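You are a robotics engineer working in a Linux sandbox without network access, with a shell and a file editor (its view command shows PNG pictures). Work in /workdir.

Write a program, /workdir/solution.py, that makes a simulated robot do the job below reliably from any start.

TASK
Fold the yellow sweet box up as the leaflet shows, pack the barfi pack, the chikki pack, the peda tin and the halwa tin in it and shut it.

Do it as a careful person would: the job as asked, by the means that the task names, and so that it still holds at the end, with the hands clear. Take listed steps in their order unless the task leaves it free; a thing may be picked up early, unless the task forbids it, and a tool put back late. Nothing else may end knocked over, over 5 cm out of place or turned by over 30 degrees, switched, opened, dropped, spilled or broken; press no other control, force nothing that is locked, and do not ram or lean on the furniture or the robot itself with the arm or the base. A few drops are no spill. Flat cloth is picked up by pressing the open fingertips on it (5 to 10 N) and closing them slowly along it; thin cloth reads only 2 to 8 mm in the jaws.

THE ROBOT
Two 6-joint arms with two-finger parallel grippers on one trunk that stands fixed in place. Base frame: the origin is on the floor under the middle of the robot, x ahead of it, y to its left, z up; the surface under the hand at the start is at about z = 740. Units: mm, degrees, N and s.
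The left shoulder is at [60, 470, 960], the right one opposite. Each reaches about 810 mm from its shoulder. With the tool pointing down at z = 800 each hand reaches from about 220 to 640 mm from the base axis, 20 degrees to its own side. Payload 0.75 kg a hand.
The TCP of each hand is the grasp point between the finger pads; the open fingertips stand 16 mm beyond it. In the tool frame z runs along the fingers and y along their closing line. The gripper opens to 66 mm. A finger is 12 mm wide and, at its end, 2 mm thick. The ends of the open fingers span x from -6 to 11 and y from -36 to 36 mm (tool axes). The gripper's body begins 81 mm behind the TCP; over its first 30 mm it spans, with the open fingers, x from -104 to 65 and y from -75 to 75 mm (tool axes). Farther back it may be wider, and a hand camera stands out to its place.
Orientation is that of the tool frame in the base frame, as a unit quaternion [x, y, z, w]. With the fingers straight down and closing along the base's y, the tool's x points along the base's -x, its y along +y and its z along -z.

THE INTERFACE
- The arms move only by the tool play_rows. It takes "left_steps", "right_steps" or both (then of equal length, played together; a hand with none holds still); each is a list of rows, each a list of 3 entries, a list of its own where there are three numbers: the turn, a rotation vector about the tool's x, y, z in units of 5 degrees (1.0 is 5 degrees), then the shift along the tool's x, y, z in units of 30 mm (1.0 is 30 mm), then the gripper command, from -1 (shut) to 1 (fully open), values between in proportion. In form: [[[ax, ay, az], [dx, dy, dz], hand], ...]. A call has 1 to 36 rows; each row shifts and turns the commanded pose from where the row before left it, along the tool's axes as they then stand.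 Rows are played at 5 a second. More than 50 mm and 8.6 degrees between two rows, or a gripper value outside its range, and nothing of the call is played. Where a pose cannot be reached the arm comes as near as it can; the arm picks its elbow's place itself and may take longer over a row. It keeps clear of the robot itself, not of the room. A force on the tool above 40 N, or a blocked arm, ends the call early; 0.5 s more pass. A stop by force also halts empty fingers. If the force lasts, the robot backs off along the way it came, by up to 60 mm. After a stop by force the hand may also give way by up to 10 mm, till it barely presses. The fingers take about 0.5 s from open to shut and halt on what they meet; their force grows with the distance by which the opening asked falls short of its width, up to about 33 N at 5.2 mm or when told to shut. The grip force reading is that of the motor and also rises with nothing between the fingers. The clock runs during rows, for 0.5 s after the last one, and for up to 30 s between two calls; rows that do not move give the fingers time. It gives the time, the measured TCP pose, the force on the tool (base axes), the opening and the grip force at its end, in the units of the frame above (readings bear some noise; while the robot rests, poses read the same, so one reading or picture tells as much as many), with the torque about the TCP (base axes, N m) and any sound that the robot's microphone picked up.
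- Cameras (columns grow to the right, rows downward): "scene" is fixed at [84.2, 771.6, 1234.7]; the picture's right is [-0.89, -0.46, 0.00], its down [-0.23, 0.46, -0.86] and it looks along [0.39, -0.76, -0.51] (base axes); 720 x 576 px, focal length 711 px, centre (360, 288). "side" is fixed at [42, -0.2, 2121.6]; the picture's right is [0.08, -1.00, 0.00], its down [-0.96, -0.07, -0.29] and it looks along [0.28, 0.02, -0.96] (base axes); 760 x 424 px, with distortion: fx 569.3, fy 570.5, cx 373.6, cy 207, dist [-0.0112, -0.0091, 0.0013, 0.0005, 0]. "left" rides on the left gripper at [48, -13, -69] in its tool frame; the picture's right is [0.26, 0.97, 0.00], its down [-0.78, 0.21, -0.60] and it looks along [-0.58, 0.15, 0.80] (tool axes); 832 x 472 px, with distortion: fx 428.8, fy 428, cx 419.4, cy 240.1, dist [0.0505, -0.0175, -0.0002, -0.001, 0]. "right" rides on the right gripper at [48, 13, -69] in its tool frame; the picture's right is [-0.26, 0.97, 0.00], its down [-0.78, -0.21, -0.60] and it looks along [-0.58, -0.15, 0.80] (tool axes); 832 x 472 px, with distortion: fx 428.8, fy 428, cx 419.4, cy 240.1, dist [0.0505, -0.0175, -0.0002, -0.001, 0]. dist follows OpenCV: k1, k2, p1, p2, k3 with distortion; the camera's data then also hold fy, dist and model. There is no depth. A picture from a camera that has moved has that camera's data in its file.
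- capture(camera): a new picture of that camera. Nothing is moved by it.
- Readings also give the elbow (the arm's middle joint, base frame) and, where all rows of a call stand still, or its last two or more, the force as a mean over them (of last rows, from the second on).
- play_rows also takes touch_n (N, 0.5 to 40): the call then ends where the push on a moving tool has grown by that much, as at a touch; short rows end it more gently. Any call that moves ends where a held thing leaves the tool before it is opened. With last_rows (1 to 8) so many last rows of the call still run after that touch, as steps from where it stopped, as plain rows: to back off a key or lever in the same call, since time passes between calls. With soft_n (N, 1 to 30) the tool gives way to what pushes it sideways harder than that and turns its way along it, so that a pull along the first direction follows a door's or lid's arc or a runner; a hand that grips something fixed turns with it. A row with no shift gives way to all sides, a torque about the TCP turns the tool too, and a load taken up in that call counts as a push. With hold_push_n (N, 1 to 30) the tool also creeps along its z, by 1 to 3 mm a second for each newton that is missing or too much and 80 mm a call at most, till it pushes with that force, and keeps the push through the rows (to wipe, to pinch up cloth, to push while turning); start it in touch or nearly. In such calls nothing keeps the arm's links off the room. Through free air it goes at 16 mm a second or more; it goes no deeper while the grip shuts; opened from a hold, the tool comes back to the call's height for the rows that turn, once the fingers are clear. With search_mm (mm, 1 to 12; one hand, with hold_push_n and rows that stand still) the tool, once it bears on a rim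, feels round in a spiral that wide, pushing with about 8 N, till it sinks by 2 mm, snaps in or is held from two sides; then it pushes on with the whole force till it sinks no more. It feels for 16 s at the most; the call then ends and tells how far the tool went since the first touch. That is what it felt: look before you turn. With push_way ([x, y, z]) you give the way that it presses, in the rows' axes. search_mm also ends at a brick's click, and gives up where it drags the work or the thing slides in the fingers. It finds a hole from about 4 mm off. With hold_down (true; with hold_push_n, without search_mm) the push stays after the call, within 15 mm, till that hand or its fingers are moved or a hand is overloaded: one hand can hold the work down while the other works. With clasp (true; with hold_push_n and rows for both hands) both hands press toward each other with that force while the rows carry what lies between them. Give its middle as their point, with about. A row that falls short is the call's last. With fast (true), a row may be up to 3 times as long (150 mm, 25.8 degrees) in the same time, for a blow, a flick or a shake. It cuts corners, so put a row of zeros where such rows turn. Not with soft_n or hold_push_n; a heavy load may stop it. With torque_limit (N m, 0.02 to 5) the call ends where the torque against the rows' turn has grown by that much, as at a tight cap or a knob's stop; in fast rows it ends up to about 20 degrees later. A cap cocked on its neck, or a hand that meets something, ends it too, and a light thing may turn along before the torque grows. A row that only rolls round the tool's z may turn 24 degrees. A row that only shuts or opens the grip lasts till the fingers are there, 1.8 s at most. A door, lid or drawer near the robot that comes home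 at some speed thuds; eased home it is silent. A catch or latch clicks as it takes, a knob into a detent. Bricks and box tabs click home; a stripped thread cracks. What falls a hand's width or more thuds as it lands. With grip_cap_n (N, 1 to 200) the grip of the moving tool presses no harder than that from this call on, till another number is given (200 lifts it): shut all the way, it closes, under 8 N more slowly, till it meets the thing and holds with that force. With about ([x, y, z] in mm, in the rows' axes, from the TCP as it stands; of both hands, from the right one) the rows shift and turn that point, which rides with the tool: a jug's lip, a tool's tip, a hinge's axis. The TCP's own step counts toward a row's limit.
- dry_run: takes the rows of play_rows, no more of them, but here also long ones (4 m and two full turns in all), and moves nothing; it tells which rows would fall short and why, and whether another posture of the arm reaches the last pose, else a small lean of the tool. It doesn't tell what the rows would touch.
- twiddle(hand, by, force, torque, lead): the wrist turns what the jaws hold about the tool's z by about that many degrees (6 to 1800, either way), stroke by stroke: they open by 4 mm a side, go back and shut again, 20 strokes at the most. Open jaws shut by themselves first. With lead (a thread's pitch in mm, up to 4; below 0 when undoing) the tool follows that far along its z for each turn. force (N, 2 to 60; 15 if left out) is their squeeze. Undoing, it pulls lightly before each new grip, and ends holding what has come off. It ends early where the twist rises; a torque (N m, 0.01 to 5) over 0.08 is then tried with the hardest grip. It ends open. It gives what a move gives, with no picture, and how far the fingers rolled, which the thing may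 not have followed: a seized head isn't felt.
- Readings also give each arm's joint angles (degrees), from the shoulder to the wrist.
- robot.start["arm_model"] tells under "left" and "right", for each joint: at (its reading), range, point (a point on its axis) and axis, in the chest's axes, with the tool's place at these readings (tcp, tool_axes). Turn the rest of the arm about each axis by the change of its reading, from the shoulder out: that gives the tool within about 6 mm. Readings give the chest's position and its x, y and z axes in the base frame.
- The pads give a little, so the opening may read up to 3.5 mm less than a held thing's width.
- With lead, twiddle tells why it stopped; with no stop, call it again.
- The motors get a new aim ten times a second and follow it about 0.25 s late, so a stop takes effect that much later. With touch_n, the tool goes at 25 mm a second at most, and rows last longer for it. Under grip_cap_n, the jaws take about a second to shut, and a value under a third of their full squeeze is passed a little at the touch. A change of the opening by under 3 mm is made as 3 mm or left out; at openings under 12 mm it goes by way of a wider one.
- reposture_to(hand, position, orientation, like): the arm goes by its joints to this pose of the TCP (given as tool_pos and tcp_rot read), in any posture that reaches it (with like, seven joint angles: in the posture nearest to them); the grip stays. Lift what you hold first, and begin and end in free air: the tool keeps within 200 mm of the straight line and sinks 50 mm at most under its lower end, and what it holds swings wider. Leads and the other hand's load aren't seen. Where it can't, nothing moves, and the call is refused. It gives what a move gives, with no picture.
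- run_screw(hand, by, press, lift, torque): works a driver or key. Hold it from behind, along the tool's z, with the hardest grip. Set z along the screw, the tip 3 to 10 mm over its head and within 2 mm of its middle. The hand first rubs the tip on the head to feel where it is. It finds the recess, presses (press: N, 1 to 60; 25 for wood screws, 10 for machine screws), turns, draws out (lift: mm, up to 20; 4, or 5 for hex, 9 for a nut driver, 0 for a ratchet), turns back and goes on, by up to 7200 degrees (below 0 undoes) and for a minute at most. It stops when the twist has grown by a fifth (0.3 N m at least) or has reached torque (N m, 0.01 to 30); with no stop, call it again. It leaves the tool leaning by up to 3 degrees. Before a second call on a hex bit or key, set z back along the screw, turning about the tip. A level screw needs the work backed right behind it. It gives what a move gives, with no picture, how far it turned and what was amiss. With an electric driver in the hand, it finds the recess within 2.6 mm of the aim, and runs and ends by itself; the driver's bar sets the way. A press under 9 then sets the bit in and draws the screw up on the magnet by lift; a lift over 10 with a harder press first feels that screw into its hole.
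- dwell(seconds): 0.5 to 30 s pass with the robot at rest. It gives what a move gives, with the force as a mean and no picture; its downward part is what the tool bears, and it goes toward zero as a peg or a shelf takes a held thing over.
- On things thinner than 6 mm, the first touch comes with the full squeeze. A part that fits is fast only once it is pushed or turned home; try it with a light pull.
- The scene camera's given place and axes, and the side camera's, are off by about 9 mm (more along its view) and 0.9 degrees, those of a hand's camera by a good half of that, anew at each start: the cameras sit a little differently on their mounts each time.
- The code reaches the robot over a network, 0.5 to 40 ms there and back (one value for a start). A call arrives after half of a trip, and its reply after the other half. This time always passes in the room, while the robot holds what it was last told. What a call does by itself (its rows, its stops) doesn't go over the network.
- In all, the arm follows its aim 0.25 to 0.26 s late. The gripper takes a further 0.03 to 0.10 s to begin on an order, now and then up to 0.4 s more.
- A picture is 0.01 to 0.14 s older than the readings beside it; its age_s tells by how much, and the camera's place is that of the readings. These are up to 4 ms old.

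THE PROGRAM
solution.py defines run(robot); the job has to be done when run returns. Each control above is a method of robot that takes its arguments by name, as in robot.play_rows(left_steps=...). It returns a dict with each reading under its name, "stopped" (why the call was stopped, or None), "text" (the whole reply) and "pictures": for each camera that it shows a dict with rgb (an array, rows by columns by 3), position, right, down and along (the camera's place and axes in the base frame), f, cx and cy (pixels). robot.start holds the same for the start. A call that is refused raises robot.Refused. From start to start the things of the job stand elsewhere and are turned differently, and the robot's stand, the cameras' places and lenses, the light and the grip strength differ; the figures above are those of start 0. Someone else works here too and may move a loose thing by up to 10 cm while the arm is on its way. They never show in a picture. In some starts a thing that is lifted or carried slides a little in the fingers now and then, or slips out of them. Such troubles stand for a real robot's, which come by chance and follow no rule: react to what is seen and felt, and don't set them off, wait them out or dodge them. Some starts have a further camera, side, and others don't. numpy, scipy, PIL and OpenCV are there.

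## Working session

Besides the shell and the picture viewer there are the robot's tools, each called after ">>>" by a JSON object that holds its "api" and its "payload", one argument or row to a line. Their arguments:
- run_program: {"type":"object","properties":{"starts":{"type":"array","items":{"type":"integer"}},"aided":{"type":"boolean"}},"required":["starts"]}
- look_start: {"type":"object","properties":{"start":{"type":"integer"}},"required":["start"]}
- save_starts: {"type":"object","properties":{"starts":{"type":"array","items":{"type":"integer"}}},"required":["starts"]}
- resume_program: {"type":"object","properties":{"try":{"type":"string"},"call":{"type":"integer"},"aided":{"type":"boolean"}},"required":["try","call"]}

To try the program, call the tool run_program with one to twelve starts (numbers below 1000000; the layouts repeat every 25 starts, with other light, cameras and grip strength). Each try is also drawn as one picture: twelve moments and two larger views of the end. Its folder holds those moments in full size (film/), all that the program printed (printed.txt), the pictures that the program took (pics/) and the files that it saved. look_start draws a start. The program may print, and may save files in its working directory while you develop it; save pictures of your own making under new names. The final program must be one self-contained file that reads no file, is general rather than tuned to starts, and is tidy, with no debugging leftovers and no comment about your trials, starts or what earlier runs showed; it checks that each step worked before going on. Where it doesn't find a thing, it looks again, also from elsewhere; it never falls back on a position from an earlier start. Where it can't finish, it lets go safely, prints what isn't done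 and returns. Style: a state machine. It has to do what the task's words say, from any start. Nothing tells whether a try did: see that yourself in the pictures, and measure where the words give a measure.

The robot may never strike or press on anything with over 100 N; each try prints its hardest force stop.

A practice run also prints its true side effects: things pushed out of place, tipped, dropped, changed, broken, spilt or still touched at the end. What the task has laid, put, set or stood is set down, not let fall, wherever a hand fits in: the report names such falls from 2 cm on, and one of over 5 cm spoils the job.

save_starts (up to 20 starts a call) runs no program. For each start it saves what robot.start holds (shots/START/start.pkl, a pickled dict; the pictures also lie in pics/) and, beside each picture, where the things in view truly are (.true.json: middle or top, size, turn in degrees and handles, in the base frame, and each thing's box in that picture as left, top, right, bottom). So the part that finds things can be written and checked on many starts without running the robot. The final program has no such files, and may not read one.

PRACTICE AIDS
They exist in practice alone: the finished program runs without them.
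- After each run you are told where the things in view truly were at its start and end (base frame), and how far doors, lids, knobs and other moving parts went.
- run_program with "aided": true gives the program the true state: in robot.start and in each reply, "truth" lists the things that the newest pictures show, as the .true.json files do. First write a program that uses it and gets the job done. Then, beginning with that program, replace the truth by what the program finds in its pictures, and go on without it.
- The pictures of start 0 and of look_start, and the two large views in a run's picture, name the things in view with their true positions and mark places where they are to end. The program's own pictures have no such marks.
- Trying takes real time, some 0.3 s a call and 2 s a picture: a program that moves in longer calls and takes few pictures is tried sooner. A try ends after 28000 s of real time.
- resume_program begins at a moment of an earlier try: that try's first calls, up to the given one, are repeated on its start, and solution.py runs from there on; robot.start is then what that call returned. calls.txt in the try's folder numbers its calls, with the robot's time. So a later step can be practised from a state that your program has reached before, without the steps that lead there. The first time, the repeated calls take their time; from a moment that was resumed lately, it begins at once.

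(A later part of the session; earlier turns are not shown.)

```bash
cd /workdir && sed -n 1000,1480p solution.py
```

```text
        poses = [(slant, end * lean, facing) for lean in leans for facing in (180 + 90 * end, 180 - 90 * end)]
        pose = rig.choose(hand, lambda pose: [self.frame.spot((x, y, z), pose) for z in (3, 85)], poses, [])
        self.approach(hand, self.frame.spot((x, y, 13), pose))
        rig.go(hand, self.frame.spot((x, y, 3), pose), self.frame.spot((x, y, 3), pose, push=(0, 0, -15)), step=5)

    def drag(self, goal):
        """Slide the blank to the goal with the fingertips of both hands."""
        rig, start = self.rig, self.frame
        holds = {self.back: ((0, 190), (0, 12, 90)), self.front: ((0, -20), (0, -15, 270))}

        def spot(frame, hand, height, push=(0, 0, 0)):
            return frame.spot((*holds[hand][0], height), holds[hand][1]).but(push=push)

        rig.rise(HANDS, self.headroom())
        rig.travel({hand: spot(start, hand, self.headroom()) for hand in HANDS})
        rig.move({hand: [spot(start, hand, 13)] for hand in HANDS}, free=True)
        rig.move({hand: [spot(start, hand, 3), spot(start, hand, 3, -10 * UP)] for hand in HANDS}, 5)
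        paths = {}
        for hand in HANDS:
            height = rig.actual(hand).tip[2] - TABLE
            way = spot(goal, hand, 0).tip - spot(start, hand, 0).tip
            push = 8 * way / max(np.linalg.norm(way), 3.0) - 10 * UP
            paths[hand] = [spot(start.towards(goal, part), hand, height, push) for part in (0, 0.25, 0.5, 0.75, 1)]
        rig.move(paths, 8)
        rig.move({hand: [rig.actual(hand).but(UP * z, opening=0) for z in (0, 15, 85)] for hand in HANDS}, 15)

    def slide(self, goal):
        """Take the box by its finished front wall and slide it to the goal."""
        rig, hand, start = self.rig, self.front, self.frame

        def spot(frame, pose, z, opening):
            return frame.spot((0, -68.2, z), pose, opening)

        pose = rig.choose(hand, lambda pose: [spot(frame, pose, z, 40) for frame in (start, goal) for z in (32, 85)],
                          [(lean, 0, facing) for lean in (0, -10, -20) for facing in (180, 0)])
        self.approach(hand, spot(start, pose, 32, 40))
        rig.go(hand, spot(start, pose, 32, 0), spot(start, pose, 32, 0), grip_cap_n=12)
        rig.go(hand, spot(goal, pose, 32, 0), step=10)
        rig.go(hand, spot(goal, pose, 32, 40), spot(goal, pose, 32, 40), spot(goal, pose, 85, 40), grip_cap_n=200)

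    def prise(self, hand, crease, tilt):
        """Raise a flat flap: with one fingertip on the card, catch the flap's edge with the other and turn the hand."""
        rig, arm, length = self.rig, self.rig.arms[hand], crease.length
        inside, top, force = 62 - length, 45.0, 17.0
        crease.posed(rig.choose(hand, lambda pose: [crease.posed(pose).pinch(turn, 66, 66, 3) for turn in (-6, 8, 20, 32, top)],
                                crease.poses((0, -5, 5, -10, 10, -15, 15, -20, 20))))
        self.approach(hand, crease.pinch(-tilt, 66, 66, 14))
        rig.go(hand, crease.pinch(-tilt, 66, 66, 3), crease.pinch(-tilt, 66, 66, 3, force), step=5)
        height = rig.actual(hand).tip[2] - TABLE + 1.5
        rig.go(hand, crease.pinch(-tilt, 66, length + 4, height, force, 4), grip_cap_n=10)
        inside = np.clip(arm.width + 2 - length, 5, inside)
        steps, q = [], arm.aim
        for turn in (-1, 2, 6, 10, 16, 22, 29, 36, 43):
            span = inside * cos(turn) + np.sqrt(length ** 2 - (inside * sin(turn)) ** 2)
            spot = crease.pinch(turn, span, length + (4 if turn < 0 else -4), height, force, np.interp(turn, (10, 36), (4, 0)))
            q = arm.joints_for(spot.tip, spot.tool, q)
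            steps.append((q, spot.opening, spot.push))
        rig.play({hand: steps})
        rig.go(hand, crease.pinch(turn, 66, 66, height, 6), crease.pinch(turn, 66, 66, height + 2),
               crease.pinch(turn, 66, 66, height + 12), crease.pinch(turn / 2, 66, 66, height + 35),
               crease.pinch(0, 66, 66, height + 70), grip_cap_n=200)

    def push_up(self, hand, crease, angle, slants, radius):
        """Get a finger behind a flap that stands at that angle, and push it upright."""
        rig, length = self.rig, crease.length
        depth = min(length * sin(angle) - 1, 22)
        crease.posed(rig.choose(hand, lambda pose: [crease.posed(pose).behind(min(angle, 45), length + 8, 8, deeper=depth),
                                                    crease.behind(90, radius, 5, 40), crease.behind(135, radius, 15, 40)],
                                crease.poses(slants)))
        if angle > 45:
            self.approach(hand, crease.behind(angle - 14, length, 8, deeper=14))
            rig.go(hand, crease.behind(max(70, angle), radius, 5, 50, drive=2), step=8)
            return
        self.approach(hand, crease.behind(angle, length + 9, 8, deeper=depth - 7))
        rig.go(hand, crease.behind(angle, length + 8, 8, deeper=depth).but(push=-2 * UP), step=8)
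        rig.go(hand, crease.behind(angle, length, 8, press=6, deeper=depth),
               crease.behind(angle + 10, length, 8, press=6, drive=2, deeper=depth),
               crease.behind(max(40, angle + 12), length, 8, press=6, drive=4, deeper=depth + 2),
               crease.behind(max(55, angle + 14), length, 8, press=3, drive=4, deeper=depth + 4),
               crease.behind(max(70, angle + 16), radius, 5, 50, drive=4), step=8)

    def fold(self, hand, crease, angle, to, slants, seconds, drive):
        """Push a flap over to the angle 'to' and keep it there, so that the crease sets."""
        rig, radius = self.rig, crease.length - 14
        self.push_up(hand, crease, angle, slants, radius)
        rig.go(hand, *[crease.behind(a, radius, 5 if a < 130 else 15, 40 if a < 140 else 20, drive=4 if a < 130 else drive)
                       for a in (*np.arange(95, to, 20), to)], step=8)
        rig.wait(seconds)
        away = crease.behind(0.45 * to, radius + 8, 8, 48)
        rig.go(hand, *[crease.behind(a, radius + 2, 12, 30) for a in np.arange(to - 25, 100, -25)],
               crease.behind(0.5 * to + 10, radius + 4, 8, 48), away, away.but(45 * UP), step=12)

    def ease(self, hand, crease, angle):
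        """With the inner finger, push an upright flap back out to that angle if it leans in further."""
        poses = [(crease.slant, crease.facing)] * bool(crease.slant) + crease.poses((10, 15, 20, 25))
        crease.posed(self.rig.choose(hand, lambda pose: [crease.posed(pose).before(angle, 22, 85), crease.before(angle, 0, 26)], poses))
        self.approach(hand, crease.before(angle, 22, 26))
        self.rig.go(hand, *[crease.before(angle, 0, 26)] * 3, crease.before(angle, 18, 26), crease.before(angle, 18, 60), step=6)

    def brace(self, hand, side, then, leans=(28, 34, 40, 46, 22), y=12):
        """Take a side by its faces and keep the box down, the side leaning out; returns the spot that sets it to the angle 'then'."""
        rig, end = self.rig, self.end(hand)

        def spot(pose, x, z, opening, force=0):
            return self.frame.spot((side * x, end * (y + 0.5 * z), z), pose, opening, (0, 0, -force))

        poses = [(side * 9, end * lean, facing) for lean in leans for facing in (180 + 90 * end, 180 - 90 * end)]
        pose = rig.choose(hand, lambda pose: [spot(pose, 93, 85, 56), spot(pose, 88, 26, 56)], poses, [])
        self.approach(hand, spot(pose, 93, 70, 56))
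        rig.go(hand, spot(pose, 86, 26, 56), spot(pose, 83, 26, 0), spot(pose, 83, 26, 0), spot(pose, 86, 26, 0, 12), step=12)
        return spot((side * (90 - then), *pose[1:]), 81.6 + 26 * cos(then), 26, 0, 4)

    def unbrace(self, hand, spot):
        self.rig.go(hand, spot)
        self.rig.wait(3)
        spot = spot.but(push=(0, 0, 0))
        self.rig.go(hand, spot, spot.but(opening=50), spot.but(45 * UP - 20 * spot.tool[:, 2], 50))

    def fold_ear(self, side, end):
        """Brace the side, sweep its ear round and pinch it flat against the side."""
        rig = self.rig
        hand = self.back if end > 0 else self.front

        def spot(pose, x, y, opening, z=26):
            return self.frame.spot((side * (x + opening / 2), end * y, z), pose, opening)

        upright = self.brace(other(hand), side, SIDE_ANGLE)
        poses = [(lean_x, end * lean_y, facing) for lean_y in (10, 16, 22, 28, 34) for lean_x in (0, -side * 8) for facing in (270, 90)]
        pose = rig.choose(hand, lambda pose: [spot(pose, 132, 74, 0), spot(pose, 108, 108, 0), spot(pose, 42, 60, 64),
                                              spot(pose, 77, 36, 12)], poses)
        self.approach(hand, spot(pose, 132, 74, 0))
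        rig.go(hand, spot(pose, 122, 91, 0), spot(pose, 105, 102, 0), spot(pose, 80, 107, 24), spot(pose, 58, 100, 48), spot(pose, 44, 82, 62),
               spot(pose, 42, 60, 64), spot(pose, 46, 38, 58), spot(pose, 66, 36, 32), spot(pose, 77, 36, 12), step=8)
        if end > 0:         # a back ear that springs out again would jam the back wall
            rig.wait(0.8)
        rig.go(hand, spot(pose, 52, 42, 56), spot(pose, 44, 50, 64), spot(pose, 44, 50, 64, 80), spot(pose, 10, 100, 64, 95), step=12)
        self.unbrace(other(hand), upright)

    def roll(self):
        """With one finger, push the front wall up and the inner wall over the ears, while the other finger keeps the front
        wall upright; then pinch both walls together. Pushed near its crease, the inner wall would fold the wall's top instead."""
        rig, hand = self.rig, self.front
        # The inner fingertip's y and z, the lean, the opening, and the push along y and z.
        rolling = [(-190, 4, 36, 0, 0, -2), (-176, 3, 36, 0, 4, -1), (-163, 26, 36, 0, 3.5, 1), (-140, 55, 40, 20, 4, 0),
                   (-118, 64, 44, 46, 4, -2), (-97, 72, 47, 58, 3.5, -2), (-77, 76, 48, 60, 3, -2), (-60, 76, 49, 48, 3, -2),
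                   (-39, 79, 46, 50, 3, -2), (-35, 66, 33, 45, 2, -4), (-38, 52, 20, 37, 2, -5), (-44, 42, 8, 29, 2, -6),
                   (-49, 35, 0, 25, 2, -6), (-50, 28, 0, 34, 0, -5), (-50, 22, 0, 34, 0, -3)]
        pinching = [(-56, 19, 0, 22, 0, -1), (-62, 18, 0, 12, 0, 0), (-68, 18, 0, 0, 0, 0)]
        rocking = [(-68, 19, lean, 0, 0, 0) for lean in (0, 6, 12, 12, 6, 0, 0)]       # lifts tabs that drag on the base

        def path(slant, way):
            return [self.frame.spot((28, y - opening / 2 * cos(lean), z - opening / 2 * sin(lean)), (slant, -lean, 180), opening, (0, *push))
                    for y, z, lean, opening, *push in way]

        self.hold(self.back, 0, 50, (34, 28))
        slant = rig.choose(hand, lambda slant: path(slant, rolling + rocking), (6, 0, 12))
        self.approach(hand, path(slant, rolling)[0].but(8 * UP, push=(0, 0, 0)))
        rig.go(hand, *path(slant, rolling), step=6)
        rig.go(hand, *path(slant, pinching), step=7, grip_cap_n=9)
        if not 5 < rig.arms[hand].width < 30:
            raise Stopped("the fingers do not hold the two walls")
        rig.go(hand, *path(slant, rocking), grip_cap_n=200)

    def seat(self):
        """Press on the wall's top with the back hand till the tabs click, while the front hand keeps them over their slots."""
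        rig, frame, hand, grip = self.rig, self.frame, self.back, self.rig.actual(self.front)
        y = frame.local(grip.tip)[1] + 3

        def spot(pose, z, force=0, aside=0):
            return frame.spot((-58, y + aside, z), pose, 0, (0, 0, -force))

        poses = [(-lean_x, lean_y, facing) for lean_x in (15, 22, 28) for lean_y in (15, 25, 32) for facing in (270, 90, 225, 45)]
        pose = rig.choose(hand, lambda pose: [spot(pose, 55), spot(pose, 85)], poses)
        rig.rise([hand], 75)
        rig.travel({hand: spot(pose, 78, aside=50)})
        for gap in (9.6, 9.0, 10.2):
            rig.go(self.front, *[grip.but(opening=gap)] * 7, grip_cap_n=200)
            rig.go(hand, spot(pose, 72), free=True)
            rig.go(hand, spot(pose, 58), spot(pose, 57, 3), step=5)
            for force, pinch in ((12, False), (20, False), (26, False), (26, True)):
                if pinch:
                    rig.go(self.front, *[grip.but(opening=0)] * 3, grip_cap_n=5)
                rig.go(hand, spot(pose, 56, force), step=6)
                rig.wait(1)
                _, slid, height = frame.local(rig.actual(hand).tip)
                if rig.clicks or height < 47:
                    break
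            if rig.clicks and height > 47:
                rig.move({self.front: [grip.but(opening=20)] * 2, hand: [spot(pose, 56, 26)]})
                rig.wait(2)
            rig.go(hand, spot(pose, 58, aside=slid - y), spot(pose, 76, aside=slid - y))
            if rig.clicks:
                break
            if height < 47:         # the finger has slipped off the wall
                y -= 5 * np.sign(slid - y)
            rig.go(self.front, *[grip.but(opening=0)] * 3, grip_cap_n=200)
        rig.go(hand, spot(pose, 90, aside=80))
        rig.go(self.front, grip.but(opening=60), grip.but(70 * UP, 60), grip_cap_n=200)

    def press_wall(self):
        """Press the front wall's top flat, with the fingertips across it, so that the tabs sit deep in their slots."""
        rig, hand = self.rig, self.front

        def spot(facing, z, force=0):
            return self.frame.spot((0, -65.5, z), (0, 0, facing), 0, (0, 0, -force))

        facing = rig.choose(hand, lambda facing: [spot(facing, 55), spot(facing, 100)], (270, 90))
        self.approach(hand, spot(facing, 68))
        rig.go(hand, spot(facing, 58), spot(facing, 56, 3), spot(facing, 55, 24), step=5)
        rig.wait(1)
        rig.go(hand, spot(facing, 57), spot(facing, 76))

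    def raise_lid(self, empty):
        """Hold the box down, take the lid by its near wing and stand it upright with the back wall."""
        rig, frame, hand, wing = self.rig, self.frame, self.back, self.angles["near wing"]
        crease, start = Crease(frame, (-77.1, 185), (-1, 0), 42.5), self.angles["back"]

        def spot(pose, back, opening):
            turn, shift = folded({"back": back, "lid": np.interp(back, (start, 70), (self.angles["lid"], 0))})["lid"]
            return Spot(frame.place(turn @ (crease.point + 1.5 * UP + 17 * crease.along(wing)) + shift),
                        frame.axes @ turn @ frame.axes.T @ crease.posed(pose).tool(90 - wing), opening)

        if empty:
            self.hold(self.front, 30, 1, (28,), 8)
        else:
            self.steady()
        pose = rig.choose(hand, lambda pose: [spot(pose, back, 0) for back in (0, 20, 40, 60, 85)], [(48, 90), (48, 270)])
        first, last = spot(pose, start, 36), spot(pose, 85, 40)
        self.approach(hand, first.but(-55 * first.tool[:, 2]))
        rig.go(hand, first, first.but(opening=0), first.but(opening=0), step=10, grip_cap_n=12)
        rig.go(hand, *[spot(pose, back, 0) for back in np.linspace(start, 85, 7)[1:]], step=10)
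        rig.wait(6)
        away = Spot(last.tip + 50 * UP, spot(pose, 55, 40).tool, 40)
        rig.go(hand, last, last, away, Spot(away.tip + frame.axes @ (0, 130, 0), spot(pose, 20, 40).tool, 40), grip_cap_n=200)
< truncated lines 235-238 >
...80), opening, (0, 0, -force))

    def steady(self):
        """Keep the box in its place with the front hand on the front wall."""
        self.approach(self.front, self.on_wall(-125, 66))
        self.rig.go(self.front, self.on_wall(-66, 62), free=True)
        self.rig.go(self.front, self.on_wall(-61, 55), self.on_wall(-61, 54.5, 10), step=5)

    def swing_lid(self, upright):
        """Take the flap by its faces, stand the back wall and the lid upright if asked, then lay them back, which folds the flap."""
        rig, frame, hand = self.rig, self.frame, self.back
        names, crease = ("back", "lid", "flap"), Crease(frame, (0, 255.6), (0, 1), 42.2)
        start = np.array([self.angles[name] for name in names])
        taken = start + (0, 0, max(0.0, 48 - start.sum()))
        top, end = ((90, 0, 0), (0, 0, 104)) if upright else (taken, (8, -4, 108))

        def edge(angles):
            turn, shift = folded(dict(zip(names, angles)))["flap"]
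            return turn @ (0, 297.8, 1.5) + shift

        def spot(pose, angles, depth=24, gap=0, opening=0, pull=0):
            """The outer fingertip that far beyond the flap's edge and that far behind it, pulling the lid straight."""
            lean = min(42, 90 - sum(angles))
            tip = edge(angles) - depth * crease.along(90 - lean) + (gap - opening / 2) * crease.along(-lean)
            return Spot(frame.place(tip), crease.posed(pose).tool(lean), opening, pull * frame.axes @ crease.along(angles[0]))

        if upright:
            self.hold(self.front, 30, 1, (28,), 8)
        else:
            self.steady()
        low = min(24, (edge(start)[2] - 14) / cos(42))         # a leaning finger that slides on the table digs in
        pose = rig.choose(hand, lambda pose: [spot(pose, start, low, 9, 50), spot(pose, top), spot(pose, end)], crease.poses((0, -10, -16, -22, -28)))
        self.approach(hand, spot(pose, start, low - 10, 10, 50))
        rig.go(hand, spot(pose, start, low, 9, 50), spot(pose, start, low + 8, 0, 50), spot(pose, taken, 24, 2, 50), step=6)
        rig.go(hand, spot(pose, taken, 24, 2, 25), *[spot(pose, taken)] * 5, grip_cap_n=14)
        if upright:
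            rig.go(hand, *[spot(pose, angles, pull=4) for angles in np.linspace(taken, top, 10)[1:]], step=12)
        rig.go(hand, *[spot(pose, angles) for angles in np.linspace(top, end, 10)[1:]], spot(pose, end).but(push=-3 * UP), step=12)
        rig.wait(7 if upright else 4)
        eased = (*end[:2], 80)
        rig.go(hand, spot(pose, eased), spot(pose, eased, 24, 20, 50), spot(pose, eased, -45, 20, 50), step=10, grip_cap_n=200)

    def shut(self):
        """The back hand brings the lid over; the front hand steadies the box, tucks the flap in and presses the lid flush."""
        rig, frame, front, back, on_wall = self.rig, self.frame, self.front, self.back, self.on_wall
        wall, lid, flap = (self.angles[name] for name in ("back", "lid", "flap"))

        def on_lid(wall, lid, radius):
            turn, shift = folded({"back": wall, "lid": lid})["lid"]
            return turn @ (0, 122.6 + radius, 0) + shift, turn[:, 1], turn[:, 2]

        def behind(pose, wall, lid, radius, press, drive, lean=35, opening=66):
            """The foremost finger behind the lid; with a radius beyond its end, hooked that far over it."""
            point, along, inwards = on_lid(wall, lid, min(radius, 134.5))
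            over = max(radius - 134.5, 0)
            tip = point - over * np.array([0, sin(lean), cos(lean)]) + (opening / 2 + 2 + 0.45 * over) * np.array([0, cos(lean), -sin(lean)])
            return frame.spot(tip, (pose[0], lean, pose[1]), opening, press * along + drive * inwards)

        def astride(pose, lid, down=3, forward=2, radius=45):
            """One finger on the lid, the other behind the back wall."""
            top, rear = on_lid(90, lid, radius)[0], np.array([0, 73.1, 36])
            lean = np.degrees(np.arctan2(top[2] - rear[2], rear[1] - top[1]))
            return frame.spot((top + rear) / 2, (pose[0], lean, pose[1]), np.linalg.norm(top - rear), (0, -forward, -down))

        def past_edge(flap, drive=0, off=0):
            """The finger's side against the flap's edge, so that it doesn't push the lid down."""
            turn, shift = folded({"back": 90, "lid": 63, "flap": flap})["flap"]
            return frame.spot(turn @ (0, 297.8, 0) + shift - (0, 1 + off, 10), (0, -28, 180), 0, (0, drive, 0))

        def path(pose):
            """A lid that is creased already would fold further instead of raising the wall, unless pushed near its crease."""
            if lid < 15:
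                way = [(wall + 10, lid + 3, 159.5, -1.5, 1), (max(62, wall + 12), max(6, lid + 4), 149.5, -1, 1.5),
                       (86, max(10, lid + 5), 110, 0, 1.5), (90, 25, 85, 0, 2), (90, 40, 56, 0, 2.5, 42), (90, 48, 48, 0, 3, 46)]
                return [behind(pose, *stage) for stage in [(wall, lid, 159.5, -1, 0)] + way]
            rise = max(0, 75 - wall - lid) / 3
            way = [(wall, lid, 150, 0, 0), (wall + rise, lid + 2 * rise, 134, 0, 0), (wall + rise, lid + 2 * rise, 10, 0, 0, 40, 40),
                   ((wall + 90) / 2, lid, 10, 1, 3, 42, 34), (75, lid, 11, 0, 4, 46, 32), (90, max(lid, 45), 12, 0, 4, 50, 30)]
            return [behind(pose, *stage) for stage in way] + [astride(pose, 55, 1, 3, 18)]

        self.steady()
        pose = rig.choose(back, lambda pose: path(pose) + [astride(pose, 63), astride(pose, 90)],
                          [(lean, facing) for lean in (0, 10, 20, -10) for facing in (180, 0)])
        self.approach(back, path(pose)[0].but(frame.axes @ (0, 14, 0), push=(0, 0, 0)))
        rig.go(back, *path(pose), step=7)
        rig.go(front, on_wall(-66, 60), on_wall(-115, 66), past_edge(flap, 0, 30))
        for lower in (2, 8, 13):        # if the box slides ahead, the lid stays too high and its flap jams on the finger
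            if lower:
                rig.go(back, astride(pose, 63), step=6)
                rig.go(front, *[past_edge(angle) for angle in (105, 90, 75, flap)], past_edge(flap, 0, 20), step=8)
            rig.go(back, astride(pose, 63 + lower), step=6)
            rig.sink(back, 9)
            rig.go(front, past_edge(flap), *[past_edge(angle, 2) for angle in np.linspace(flap, 105, 5)[1:]], step=5)
            rig.move({back: [astride(pose, 71 + lower, 6), astride(pose, 80 + lower / 2, 7)],
                      front: [on_wall(-51, 59, 0, 30), on_wall(-56, 59, 0, 34)]}, 3)
            if rig.sink(back, 18):
                break
        else:
            raise Stopped("the flap does not go in")
        rig.go(front, on_wall(-80, 63, 0, 34), on_wall(-100, 105, 0, 30), on_wall(-62, 100, 0, 3, 18))
        rig.move({back: [astride(pose, 84, 6)], front: [on_wall(-61, 68, 0, 3, 18)]}, 4)
        rig.move({back: [astride(pose, 88, 4)], front: [on_wall(-60, 54, 14, 3, 18)]}, 3)
        rig.wait(8)
        rig.go(back, astride(pose, 88, 0, 0), astride(pose, 88, 0, 0).but(frame.axes @ (0, 8, 25), 66), step=4)
        rig.go(front, on_wall(-60, 56, 0, 3, 18), on_wall(-75, 90, 0, 3, 18), step=6)


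class Porter:
    """Takes the sweets from place to place."""

    def __init__(self, hands, eyes, sweets, leaflet):
        self.hands, self.rig, self.eyes, self.sweets, self.leaflet = hands, hands.rig, eyes, sweets, leaflet

    def obstacles(self, sweet):
        """Points of all that stands up from the table, but for that sweet."""
        box = self.hands.surface()
        return np.vstack([box[box[:, 2] > TABLE + 6], self.leaflet, [0, 0, 0]] + [each.surface() for each in self.sweets if each is not sweet])

    @staticmethod
    def grasp(sweet, pose, place, yaw, floor=0.0):
        tool = rot_z(yaw) @ attitude(*pose)
        return Spot(np.r_[place, TABLE + floor + sweet.height / 2] + (sweet.height / 2 - 6) * tool[:, 2], tool, sweet.width)

    def plan(self, sweet, goals, leans, floor, yaw_step=30, least=0.0):
        """The hand's spots for taking the sweet and for leaving it at one of the goals (place and heading); or None."""
        obstacles = self.obstacles(sweet)

        def ends(choice):
            pose, yaw, goal = choice
            return self.grasp(sweet, pose, sweet.place, yaw), self.grasp(sweet, pose, *goal, floor)

        def spots(choice):
            start, end = ends(choice)
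            yield from (start.but(UP * lift, 66) for lift in (0, 40, 90))
            yield from (end.but(opening=0), end.but(UP * 70))
            yield from self.route(sweet, start, end, obstacles)

        yaws = range(0, 360, yaw_step) if sweet.round else (sweet.yaw, sweet.yaw + 180)
        choices = [((along, across, facing), yaw, (place, yaw if turned is None else turned)) for along, across in leans
                   for place, turned in goals for yaw in sorted(yaws, key=lambda yaw: abs(wrap(yaw - (turned or 0))))
                   for facing in (180, 0)]
        choice = self.rig.choose(hand_for(sweet.place), spots, choices, [obstacles], least, 4.9)
        return choice and (*ends(choice), choice[2][0], choice[2][1] - choice[1])

    @staticmethod
    def route(sweet, start, end, obstacles, bow=0):
        """Spots along which the held sweet goes from above its start to above its end, no higher than it must.
        With a bow, the way goes out ahead first, as far as the leaflet allows."""
        spots, lifts = [], []
        for part in np.linspace(0, 1, start.rows_to(end, 25.0) + 1 + bow // 50):
            spot = start.towards(end, part)
            spot = spot.but((np.clip(LEAFLET - 65 - spot.tip[0], 0, bow * min(3 * part, 1 - part)), 0, 0))
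            away = np.linalg.norm(obstacles[:, :2] - spot.tip[:2], axis=1)
            lift = np.max(1.08 * (obstacles[away < sweet.radius + 14, 2] - TABLE) + 9, initial=18)
            while spot.but(lift * UP).distance(np.vstack([obstacles[away < 200], [0, 0, 0]])) < 10:
                lift += 10
            spots.append(spot)
            lifts.append(lift)
        return [spot.but(max(lifts[max(k - 1, 0):k + 2]) * UP) for k, spot in enumerate(spots)]

    def lowest_route(self, hand, sweet, start, end):
        """Round the raised lid rather than over it, if the arm has room for that."""
        obstacles = self.obstacles(sweet)
        routes = {bow: self.route(sweet, start, end, obstacles, bow) for bow in (0, 150, 220, 300, 400, 550, 700)}
        bows = sorted(routes, key=lambda bow: max(spot.tip[2] for spot in routes[bow]) + bow / 30)
        return next(routes[bow] for bow in bows if not bow or self.rig.room(hand, routes[bow], [obstacles]) > 0)

    def carry(self, sweet, plan, aside=np.zeros(3)):
        """Picks the sweet up and sets it down as planned; it comes down that far aside until it is just above the other sweets."""
        rig, hand, (start, end, place, turn) = self.rig, hand_for(sweet.place), plan
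        self.hands.approach(hand, start.but(36 * UP, 66))
        start = start.but(self.offset(hand, sweet))
        rig.go(hand, start.but(24 * UP, 66), start.but(opening=66), step=6)
        if rig.actual(hand).tip[2] > start.tip[2] + 7:
            raise Stopped("the fingers came down on something")
        rig.go(hand, start.but(opening=0), start.but(opening=0), grip_cap_n=12)
        if not self.holds(hand, sweet):
            raise Stopped("the fingers missed the " + sweet.name)
        end = end.but(UP * (rig.actual(hand).tip[2] - start.tip[2]))
        sweet.held_by = hand
        route = self.lowest_route(hand, sweet, start, end.but(aside))
        rig.go(hand, *[spot.but(opening=0) for spot in route], step=26, free=True, loaded=True)
        if not self.holds(hand, sweet):
            raise Stopped("the " + sweet.name + " slipped out")
        sweet.place, sweet.yaw = place, sweet.yaw + turn
        if aside.any():
            rig.go(hand, end.but(aside + 28 * UP, 0), end.but(27 * UP, 0), step=12)
        rig.go(hand, end.but(14 * UP, 0), step=12, free=True)
        rig.go(hand, end.but(opening=0), end.but(opening=0, push=-2.5 * UP), step=4)
        self.release(sweet, end)

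    def offset(self, hand, sweet):
        """How far the sweet is from its known place, as the hand above it sees it; nothing if too little of it shows from here."""
        for miss, pose in sweet.finds(self.eyes.take(hand)):
            if np.linalg.norm(pose[:2] - sweet.place) < 13 and (sweet.round or abs(wrap(2 * (pose[2] - sweet.yaw))) < 20):
                return np.r_[pose[:2] - sweet.place, 0] * (miss < 2.4)
        if np.linalg.norm(sweet.place - sweet.missed_at) < 6:      # it has been found at this very place again since
            return np.zeros(3)
        sweet.missed_at = sweet.place
        raise Stopped("the " + sweet.name + " is no longer where it was seen")

    def holds(self, hand, sweet):
        return sweet.width - 9 < self.rig.arms[hand].width < sweet.width + 9

    def release(self, sweet, spot):
        hand, sweet.held_by = sweet.held_by, None
        opened = spot.but(opening=self.rig.arms[hand].width + 8)
        self.rig.go(hand, opened, opened, opened.but(UP * max(0.0, TABLE + 75 - spot.tip[2])), step=10, grip_cap_n=200)

    def set_down(self, sweet):
        """After a stop: lowers the sweet where it is, if it is still in the fingers, until it rests on something."""
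        rig, hand = self.rig, sweet.held_by
        spot = rig.actual(hand).but(opening=0)
        sweet.place = spot.tip[:2]
        while self.holds(hand, sweet) and rig.actual(hand).tip[2] < spot.tip[2] + 4 and spot.tip[2] > TABLE + 3:
            spot = spot.but(-UP * min(8.0, spot.tip[2] - TABLE - 2))
            rig.go(hand, spot, step=4)
        self.release(sweet, rig.actual(hand))

    def draw_in(self, sweet, goal):
        """Slides a sweet that no grasp reaches some way towards the goal, with the shut fingers over its far edge or on its top."""
        rig, hand = self.rig, hand_for(sweet.place)
        top = np.r_[sweet.place, TABLE + sweet.height]
        way = np.r_[goal - sweet.place, 0] / np.linalg.norm(goal - sweet.place)
        bearing = np.degrees(np.arctan2(way[1], way[0]))

        def spot(pose, drawn, lift, push=(0, 0, 0)):
            return Spot(top + (drawn - pose[0]) * way + lift * UP, rot_z(bearing) @ attitude(*pose[1:]), 0, push)

        pose = rig.choose(hand, lambda pose: [spot(pose, 0, 0), spot(pose, 0, 65), spot(pose, 90, 0)],
                          [(beyond, lean, across, 0) for beyond in (sweet.radius + 10, 0) for across in (0, 15, -15, 30, -30)
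                           for lean in (20, 30, 40, 50)], [self.obstacles(sweet)], ample=0.0)
        self.hands.approach(hand, spot(pose, 0, 10))
        rig.go(hand, spot(pose, 0, 0), spot(pose, 0, -3, -4 * UP), spot(pose, 90, -3, -4 * UP), spot(pose, 90, 15), step=6)
        sweet.place = sweet.place + 80 * way[:2]


def hand_for(place):
    return "left" if place[1] > 0 else "right"


# ---------------------------------------------------------------- the job

MIDDLE = np.array([400.0, 0.0, TABLE])
```

```bash
cd /workdir && sed -n 1480,1947p solution.py
```

```text
MIDDLE = np.array([400.0, 0.0, TABLE])
FOR_WALLS, FOR_LID, FOR_PACKING = (397, -30), (400, -60), (370, 15)     # where the box is worked on: x, and y towards the lid
SIDES = {"near": -1, "far": 1}
BERTHS = ((35, -16, 0), (-36, -17, 0), (30, 39.5, 90), (-30, 39.5, 90))     # x, y and heading of each sweet in the box


class Job:
    """The states of the job. Each one does one thing, looks at what came of it and returns the state to go on with."""

    def __init__(self, robot):
        self.rig = Rig(robot)
        self.eyes = Eyes(self.rig)
        self.sweets = list_sweets()
        self.hands = self.porter = self.table_ends = None
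        self.state = self.find_blank
        self.tries, self.doubts, self.last_seen, self.fold_to, self.locked = Counter(), {}, {}, {}, ()

    def work(self):
        stops = 0
        while self.state:
            try:
                if stops:
                    self.recover(stops)
                    stops = 0
                self.state = self.state()
            except Stopped as reason:
                print("Starting the step '%s' over: %s" % (self.step(), reason))
                stops += 1

    def step(self):
        return self.state.__name__.replace("_", " ")

    def attempt(self, what, limit):
        """Counts a try, and returns how many went before it."""
        self.tries[what] += 1
        if self.tries[what] > limit:
            raise Trouble("could not " + what)
        return self.tries[what] - 1

    def recover(self, stops):
        self.attempt("move the arms freely", 40)
        if "other arm" in self.rig.reply["text"]:
            self.rig.shrink_back(self.rig.upper_first()[stops % 3 == 0])
        self.withdraw()
        if self.porter:
            self.look()

    def withdraw(self):
        """Sets down what is held, and takes one hand after the other away from the work."""
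        for sweet in self.sweets:
            if sweet.held_by:
                self.porter.set_down(sweet)
        for hand in self.rig.upper_first():
            if self.hands:
                self.hands.let_go(hand)
            self.stand_aside([hand])

    def stand_aside(self, hands):
        self.rig.rise(hands, 190)
        self.rig.travel({hand: Spot((380, -370 * SIGN[hand], TABLE + 230), DOWN, 66) for hand in hands})

    # ------------------------------------------------------------ looking

    def expect(self, name, angle, doubt):
        """Notes what the next move should make of a crease, and returns its angle so far."""
        before, self.hands.angles[name], self.doubts[name] = self.hands.angles[name], angle, doubt
        return before

    def look(self):
        """Looks at the box from both ends and from the side, and finds its place and the angles of its creases."""
        hands, eyes = self.hands, self.eyes
        lengthwise = hands.frame.local(hands.surface())[:, 1]
        targets = {hands.front: min(lengthwise.min() + 130, 20), hands.back: max(lengthwise.max() - 130, -20)}
        hands.part()
        self.rig.travel({hand: eyes.spot(hand, hands.frame.place((0, y, 20)), -90 * SIGN[hand], 38, 340) for hand, y in targets.items()})
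        fit = self.fit([eyes.take(name) for name in (*HANDS, "scene")])
        if fit.agreement < 0.75:
            self.stand_aside(HANDS)
            fit = max(fit, self.fit([eyes.take(name) for name in (*HANDS, "scene")]), key=lambda fit: fit.agreement)
        hands.frame, hands.angles = fit.box()
        hands.angles.update({name: 88.0 for name in EARS if hands.angles[name] > 55})      # folded in, they hardly show
        if hands.angles["back"] + hands.angles["lid"] < 150:
            hands.angles["flap"] = min(hands.angles["flap"], 63.0)                         # a free flap springs back
        self.doubts = {name: 40.0 for name in EARS if hands.angles[PANELS[name][0]] > 45}
        if fit.agreement < 0.6:
            self.attempt("make out the box", 4)
            self.look()
        self.last_seen = dict(hands.angles)

    def fit(self, views):
        """The box as the views show it: as expected, else pushed out of place, else folded otherwise, else as last seen."""
        best, expected = None, self.hands.angles
        for angles, frame_doubt, least, enough in ((expected, (8, 8, 4), 2.0, 0.88), (expected, (45, 45, 15), 2.0, 0.88),
                                                   (expected, (20, 20, 8), 20.0, 0.8), (self.last_seen, (45, 45, 15), 2.0, 0.88),
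                                                   (self.last_seen, (45, 45, 15), 15.0, 0.88)):
            fit = Fit(views, best.box()[0] if best else self.hands.frame, angles, frame_doubt,
                      {name: self.doubts.get(name, least) if angles is expected else least for name in CREASES if name not in self.locked})
            fit.search()
            fit.refine()
            if not best or fit.agreement > best.agreement + 0.04:
                best = fit
            if best.agreement > enough:
                break
        return best

    def in_box(self, place):
        return bool(np.all(np.abs(self.hands.frame.local(np.r_[place, 0])[:2]) < (68, 56))) and self.hands.angles["front"] > 60

    def peer(self, sweet, place, distance):
        """What a hand's camera finds of the sweet when it looks at that place."""
        hand, inside = hand_for(sweet.place if sweet.place is not None and abs(place[1]) < 130 else place), self.in_box(place)
        target = np.r_[place, TABLE + 12]
        away = shoulder(hand) - target
        bearing = np.degrees(np.arctan2(away[1], away[0]))
        sights = [(bearing + turn, slope, distance + more) for slope in ((12, 20) if inside else (35, 20, 50))
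                  for more in (0, 60) for turn in (0, 30, -30, 60, -60, 90, -90, 120, -120, 150, -150)]
        box = self.hands.surface() - target
        box = box[box[:, 2] > 20]

        def blocked(sight):
            way = sin(sight[1]) * heading(sight[0]) + cos(sight[1]) * UP
            return not inside and bool(np.any(np.linalg.norm(np.cross(box, way), axis=1) < sweet.radius + 5))

        sight = self.rig.choose(hand, lambda sight: [self.eyes.spot(hand, target, *sight)], sorted(sights, key=blocked),
                                [self.porter.obstacles(None), self.rig.aimed(other(hand)).points()])
        self.hands.approach(hand, self.eyes.spot(hand, target, *sight))
        return sweet.finds(self.eyes.take(hand), CARD * inside)

    def likely_places(self, sweet):
        if sweet.place is not None:
            yield sweet.place, 200
        self.stand_aside(HANDS)
        for miss, pose in sweet.finds(self.eyes.take("scene"))[:2]:
            if miss < 12:
                yield pose[:2], 200
        yield self.hands.frame.origin[:2], 260
        for y, x in itertools.product((360, -360, 150, -150), (340, 520, 680)):
            yield np.array([x, y], float), 330

    def locate(self, sweet):
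        """Finds the sweet from close by: where it was, else where the fixed camera shows it, else anywhere on the table."""
        for place, distance in self.likely_places(sweet):
            for _ in range(3):
                finds = self.peer(sweet, place, distance)
                if not finds or finds[0][0] > (9 if distance < 250 else 20):
                    break
                miss, pose = finds[0]
                if miss < (6 if self.in_box(place) else 3) and np.linalg.norm(pose[:2] - place) < 30:
                    sweet.place, sweet.yaw, sweet.viewed, sweet.packed = pose[:2], pose[2], True, self.in_box(pose[:2])
                    return
                place, distance = pose[:2], 200
        raise Trouble("could not find the " + sweet.name)

    # ------------------------------------------------------------ keeping the place of work in order

    def station(self, place):
        return Frame(place[0], place[1] * self.hands.frame.lid_side, 0.0, self.hands.frame.lid_side)

    def intrusions(self, sweet, places):
        """How far the sweet, at each of these places, would reach into the room that the box and the fingers along its edges need."""
        hands, walls, rolled = self.hands, self.station(FOR_WALLS), {"front": 90, "top": 90, "inner": 90}
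        zones = [(surface(self.station(FOR_PACKING), {**rolled, "near wing": 90, "far wing": 90, "flap": 55}), 15)]
        if hands.angles["flap"] < 48:
            zones += [(surface(self.station(FOR_LID), rolled), 38)]
        if hands.angles["front"] < 60:
            zones += [(surface(walls, {"lid": 90}), 38), (surface(walls, {}), 15)]
            zones += [(surface(hands.frame.towards(walls, part), {}), 4) for part in np.linspace(0.1, 0.9, 9)]
        return np.max([sweet.radius + margin - cdist(places, points[:, :2]).min(1) for points, margin in zones], axis=0)

    def in_the_way(self, sweet):
        return not sweet.packed and self.intrusions(sweet, [sweet.place])[0] > 0

    def put_by(self, sweet):
        """Takes the sweet to a free place beside the work, no further out than the table is known to go."""
        side = np.sign(sweet.place[1])
        places = np.array([(x, side * y) for x in range(290, 560, 15) for y in np.arange(self.table_ends[side], 245, -12)])
        places = places[cdist(places, [each.place for each in self.sweets if each is not sweet]).min(1) > 85]
        costs = 30 * np.maximum(self.intrusions(sweet, places) + 8, 0) + cdist(places, [sweet.place, (440, 330 * side)]).sum(1)
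        goals = []
        for place in places[np.argsort(costs)[:40]]:
            if len(goals) < 3 and all(np.linalg.norm(place - goal) > 40 for goal, _ in goals):
                goals.append((place, None))
        leans = [(0, 0)] + [(along, across) for lean in (8, 16, 24, 32) for along in (lean, -lean) for across in (0, 6, -6)]
        plan = (self.porter.plan(sweet, goals, leans, 0.0)
                or self.porter.plan(sweet, goals, [(along, 0) for along in (38, -38, 44, -44)], 0.0, 10, -3.0))
        if plan:
            self.porter.carry(sweet, plan)
        else:
            self.porter.draw_in(sweet, np.array([400, side * self.table_ends[side]]))

    def settled(self, station):
        """True if the box stands at that station with no sweet in its way; else does one thing about it."""
        hands, goal = self.hands, self.station(station)
        for sweet in self.sweets:
            if self.in_the_way(sweet) and self.tries["clear the " + sweet.name] < 3:
                self.attempt("clear the " + sweet.name, 3)
                self.locate(sweet)
                if self.in_the_way(sweet):
                    self.put_by(sweet)
                    self.locate(sweet)
                self.look()
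                return False
        move, slack = (hands.slide, (10, 10, 4)) if hands.angles["front"] > 80 else (hands.drag, (12, 20, 6))
        leniency = 1 + self.tries["bring the box to its place of work"] / 12
        if np.all(np.abs([*(hands.frame.origin - goal.origin)[:2], hands.frame.yaw]) < leniency * np.array(slack)):
            return True
        self.attempt("bring the box to its place of work", 20)
        move(goal)
        hands.frame = goal
        self.look()
        return False

    def prised(self, hand, names, point, out, length, held_at, enough=12):
        """True if these creases stand open enough for a finger to get behind the flap; else prises it up."""
        if sum(self.hands.angles[name] for name in names) > enough:
            return True
        tilts = (2.1, 1.3, 2.1, 2.9, 0.5)
        tilt = tilts[self.attempt("prise up the " + names[0], 9) % len(tilts)]
        for name in names:
            self.expect(name, 24 / len(names), 12)
        self.hands.hold(other(hand), 0, held_at, (28, 22) if self.locked else (40, 34, 28))
        self.hands.prise(hand, Crease(self.hands.frame, point, out, length), tilt)
        self.look()
        return False

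    def inner_wall_prised(self):
        return self.hands.angles["front"] > 12 or self.prised(self.hands.front, ["inner", "top"], (0, -125.5), (0, -1), 51.5, 100)

    def fold(self, hand, name, crease, rest, first_to, *how):
        """Folds a flap over so that it comes to rest at about the angle 'rest'; further than before, if it fell short."""
        self.attempt("fold the " + name, 5)
        angle = self.expect(name, rest, 30)
        to = min(self.fold_to[name] + 1.3 * (rest - angle), 172) if name in self.fold_to and angle > rest - 20 else first_to
        self.fold_to[name] = to
        self.hands.fold(hand, crease, angle, to, *how)

    # ------------------------------------------------------------ states

    def find_blank(self):
        def blank_in(views):
            fits = [min((Fit(views, Frame(*MIDDLE[:2], yaw, lid_side), {}, (70, 70, 25), {}) for yaw in (-60, 0, 60)), key=Fit.search)
                    for lid_side in (1, -1)]
            return max((fit.refine() for fit in fits), key=lambda fit: fit.agreement)

        more = 25 * self.attempt("find the flat box", 4)
        self.stand_aside(HANDS)
        best = blank_in([self.eyes.take("scene", (3, 0.3))])
        if best.agreement < 0.65:
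            self.rig.travel({hand: self.eyes.spot(hand, MIDDLE, -90 * SIGN[hand], 38, 420 - more) for hand in HANDS})
            best = blank_in([self.eyes.take(hand, (8, 3)) for hand in HANDS])
        if best.agreement < 0.65:
            return self.find_blank
        frame = best.box()[0]
        if cos(frame.yaw) < 0:
            frame = Frame(*frame.origin[:2], wrap(frame.yaw + 180), -frame.lid_side)
        self.hands = Hands(self.rig, frame)
        return self.calibrate

    def calibrate(self):
        """Pictures of the flat blank from many sides tell how far the arms and cameras are off their readings."""
        rig, eyes, frame, sightings = self.rig, self.eyes, self.hands.frame, []
        for hand in HANDS:
            for spot in eyes.survey(hand, frame, 14):
                rig.travel({hand: spot})
                seen = sighting(eyes.take(hand, (15, 4)), frame)
                if seen:
                    sightings.append((hand, rig.arms[hand].q, *seen))
            self.stand_aside([hand])
        view = eyes.take("scene", (3, 0.3))
        check = Fit([view], frame, {}, (40, 40, 15), {})
        check.search()
        moved = np.linalg.norm(check.refine().box()[0].origin - frame.origin) > 4 and self.tries["find the flat box"] < 3
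        if moved or min(sum(seen[0] == hand for seen in sightings) for hand in HANDS) < 8:
            return self.find_blank
        self.hands.frame = eyes.calibrate(sightings, frame, view)
        return self.find_sweets

    def find_sweets(self):
        view = self.eyes.take("scene")
        self.porter = Porter(self.hands, self.eyes, self.sweets, find_leaflet(view))
        for sweet in self.sweets:
            sweet.place = next((pose[:2] for miss, pose in sweet.finds(view) if miss < 12), None)
        return self.view_sweets

    def view_sweets(self):
        for sweet in self.sweets:
            if not sweet.viewed:
                self.locate(sweet)
        self.table_ends = {side: max(350, *(side * sweet.place[1] for sweet in self.sweets)) for side in (-1, 1)}
        self.look()
        return self.fold_sides

    def fold_sides(self):
        hands = self.hands
        if not (self.settled(FOR_WALLS) and self.inner_wall_prised()
                and all(self.prised(hands.front, [name + " side"], (81.6 * side, -45), (side, 0), 51, 58) for name, side in SIDES.items())):
            return self.fold_sides
        low = {name + " side": side for name, side in SIDES.items() if hands.angles[name + " side"] < 86}
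        if not low:
            return self.fold_ears
        hands.hold(hands.back, 0, 45)
        for name, side in low.items():
            self.fold(hands.front, name, Crease(hands.frame, (81.6 * side, -25), (side, 0), 51), 91, 157, (-10, -15, -20, -25), 8, 9)
        self.look()
        return self.fold_sides

    def fold_ears(self):
        for side, end in (("far", "front"), ("near", "front"), ("near", "back"), ("far", "back")):
            name = "%s %s ear" % (side, end)
            if self.hands.angles[name] < 55:
                if self.settled(FOR_WALLS):
                    self.attempt("fold the " + name, 4)
                    self.expect(name, 88, 40)
                    self.hands.fold_ear(SIDES[side], 1 if end == "back" else -1)
                    self.look()
                return self.fold_ears
        return self.roll_front

    def roll_front(self):
        hands = self.hands
        if hands.angles["front"] > 84 and (self.rig.clicks or self.tries["lock the front wall"] > 3):
            self.locked = ("front", "top", "inner", "near front ear", "far front ear")
            hands.angles.update(dict.fromkeys(self.locked, 90.0))
            hands.press_wall()
            return self.fold_back
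        if min(hands.angles[name] for name in EARS) < 55:
            return self.fold_ears
        for name, side in SIDES.items():
            angle = hands.angles[name + " side"]
            if not 80 < angle < 90.5 and self.tries["set the %s side" % name] < 2 + self.tries["lock the front wall"]:
                if self.settled(FOR_WALLS):
                    self.attempt("set the %s side" % name, 9)
                    self.expect(name + " side", SIDE_ANGLE, 6)
                    hands.unbrace(hands.back, hands.brace(hands.back, side, SIDE_ANGLE + (6 if angle < 85 else -2), (10, 20, 34, 46), -10))
                    self.look()
                return self.roll_front
        if self.settled(FOR_WALLS) and self.inner_wall_prised():
            self.attempt("lock the front wall", 7)
            self.rig.clicks = 0
            try:
                hands.roll()
                hands.seat()
            finally:
                for name, sprung in (("front", 52), ("top", 25), ("inner", 80)):
                    self.expect(name, 90 if self.rig.clicks else sprung, 30)
            self.look()
        return self.roll_front

    def fold_back(self):
        """The back wall is folded up, and laid back with the lid so that the wings can be creased against the table."""
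        hands = self.hands
        if hands.angles["flap"] > 44 and hands.angles["back"] < 9:
            return self.fold_wings
        if self.settled(FOR_LID) and (hands.angles["back"] > 6 or self.prised(hands.back, ["flap"], (0, 255.6), (0, 1), 42.2, 28, 18)):
            self.attempt("fold the back wall", 5)
            try:
                hands.swing_lid(True)
            finally:
                self.expect("back", 4, 12)
                self.expect("flap", 58, 30)
            hands.press_wall()      # a back wall that bears on the back ears tilts the sides, which lifts the tabs
            self.look()
        return self.fold_back

    def fold_wings(self):
        hands = self.hands
        wings = {name + " wing": side for name, side in SIDES.items()}
        low = [name for name in wings if hands.angles[name] < 90.5 - 1.5 * self.tries["fold the " + name]]
        high = [name for name in wings if hands.angles[name] > 100 and self.tries["ease the " + name] < 3]
        if not low and not high and hands.angles["flap"] > 48:
            return self.raise_lid
        if (self.settled(FOR_LID) and all(self.prised(hands.back, [name], (77.1 * wings[name], 204), (wings[name], 0), 42.5, 28) for name in low)
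                and self.prised(hands.back, ["flap"], (0, 255.6), (0, 1), 42.2, 28)):
            hands.hold(hands.front, 0, 140, (28, 22, 34))
            for name in low + high:
                crease = Crease(hands.frame, (77.1 * wings[name], 208), (wings[name], 0), 42.5)
                if name in low:
                    self.fold(hands.back, name, crease, 96, 156, (10, 15, 20, 25), 8, 5)
                self.expect(name, 95, 20)
                hands.ease(hands.back, crease, 95 if name in low else 90 - 8 * self.attempt("ease the " + name, 3))
            if hands.angles["flap"] <= 48:
                self.fold(hands.back, "flap", Crease(hands.frame, (0, 255.6), (0, 1), 42.2), 58, 112, (0, -8, 8, -16, 16), 3, 4)
            self.look()
        return self.fold_wings

    def raise_lid(self):
        if self.hands.angles["back"] > 18:
            return self.pack
        if self.settled(FOR_PACKING):
            self.attempt("raise the lid", 4)
            try:
                self.hands.raise_lid(not any(sweet.packed for sweet in self.sweets))
            finally:
                self.expect("back", 30, 15)
                self.expect("lid", 2 + self.hands.angles["lid"] / 2, 6)
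            self.hands.press_wall()
            self.look()
        return self.raise_lid

    def pack(self):
        for sweet, (x, y, turn) in zip(self.sweets, BERTHS):
            if not sweet.packed:
                self.locate(sweet)
                if not sweet.packed:
                    self.attempt("pack the " + sweet.name, 7)
                    frame = self.hands.frame
                    plan = self.porter.plan(sweet, [(frame.place((x, y, 0))[:2], frame.yaw + turn)],
                                            [(along, 0) for along in (0, -8, 8, -16, 16, -24, 24)], CARD)
                    self.stand_aside([other(hand_for(sweet.place))])
                    if plan:
                        self.porter.carry(sweet, plan, frame.axes @ (0, -11 * (y > 0), 0))      # past the ears, which may lean in
                    else:
                        self.put_by(sweet)
                    self.look()
                return self.pack
        return self.shut

    def shut(self):
        angles = self.hands.angles
        if angles["back"] > 84 and angles["back"] + angles["lid"] > 176:
            return self.finish
        if angles["back"] <= 18:
            return self.raise_lid
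        if not self.settled(FOR_PACKING):
            return self.shut
        if angles["flap"] < 42:
            self.attempt("fold the flap again", 3)
            try:
                self.hands.swing_lid(False)
            finally:
                for name, sprung, doubt in (("back", 10, 30), ("lid", 25, 30), ("flap", 58, 3)):
                    self.expect(name, sprung, doubt)
            self.look()
        else:
            self.attempt("shut the lid", 4)
            try:
                self.hands.shut()
            finally:
                for name in ("back", "lid", "flap"):
                    self.expect(name, 90, 30)
            self.rig.wait(5)
            self.look()
        return self.shut

    def finish(self):
        """A last look, which doesn't take it for granted that the front wall has stayed locked."""
        self.locked = ()
        for name in ("front", "top", "inner"):
            self.expect(name, 90, 30)
        self.look()
        if self.hands.angles["front"] < 72:
            raise Trouble("the front wall has come open")
        self.stand_aside(HANDS)


def run(robot):
    job = Job(robot)
    try:
        job.work()
    except Exception as trouble:
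        print("Stopped in the step '%s': %s." % (job.step(), trouble))
        print("Not packed: %s. The box is not shut." % (", ".join(sweet.name for sweet in job.sweets if not sweet.packed) or "nothing"))
        try:
            job.withdraw()
        except (Stopped, robot.Refused):
            print("The hands could not be taken clear.")
    else:
        print("The box is folded, packed and shut.")
```

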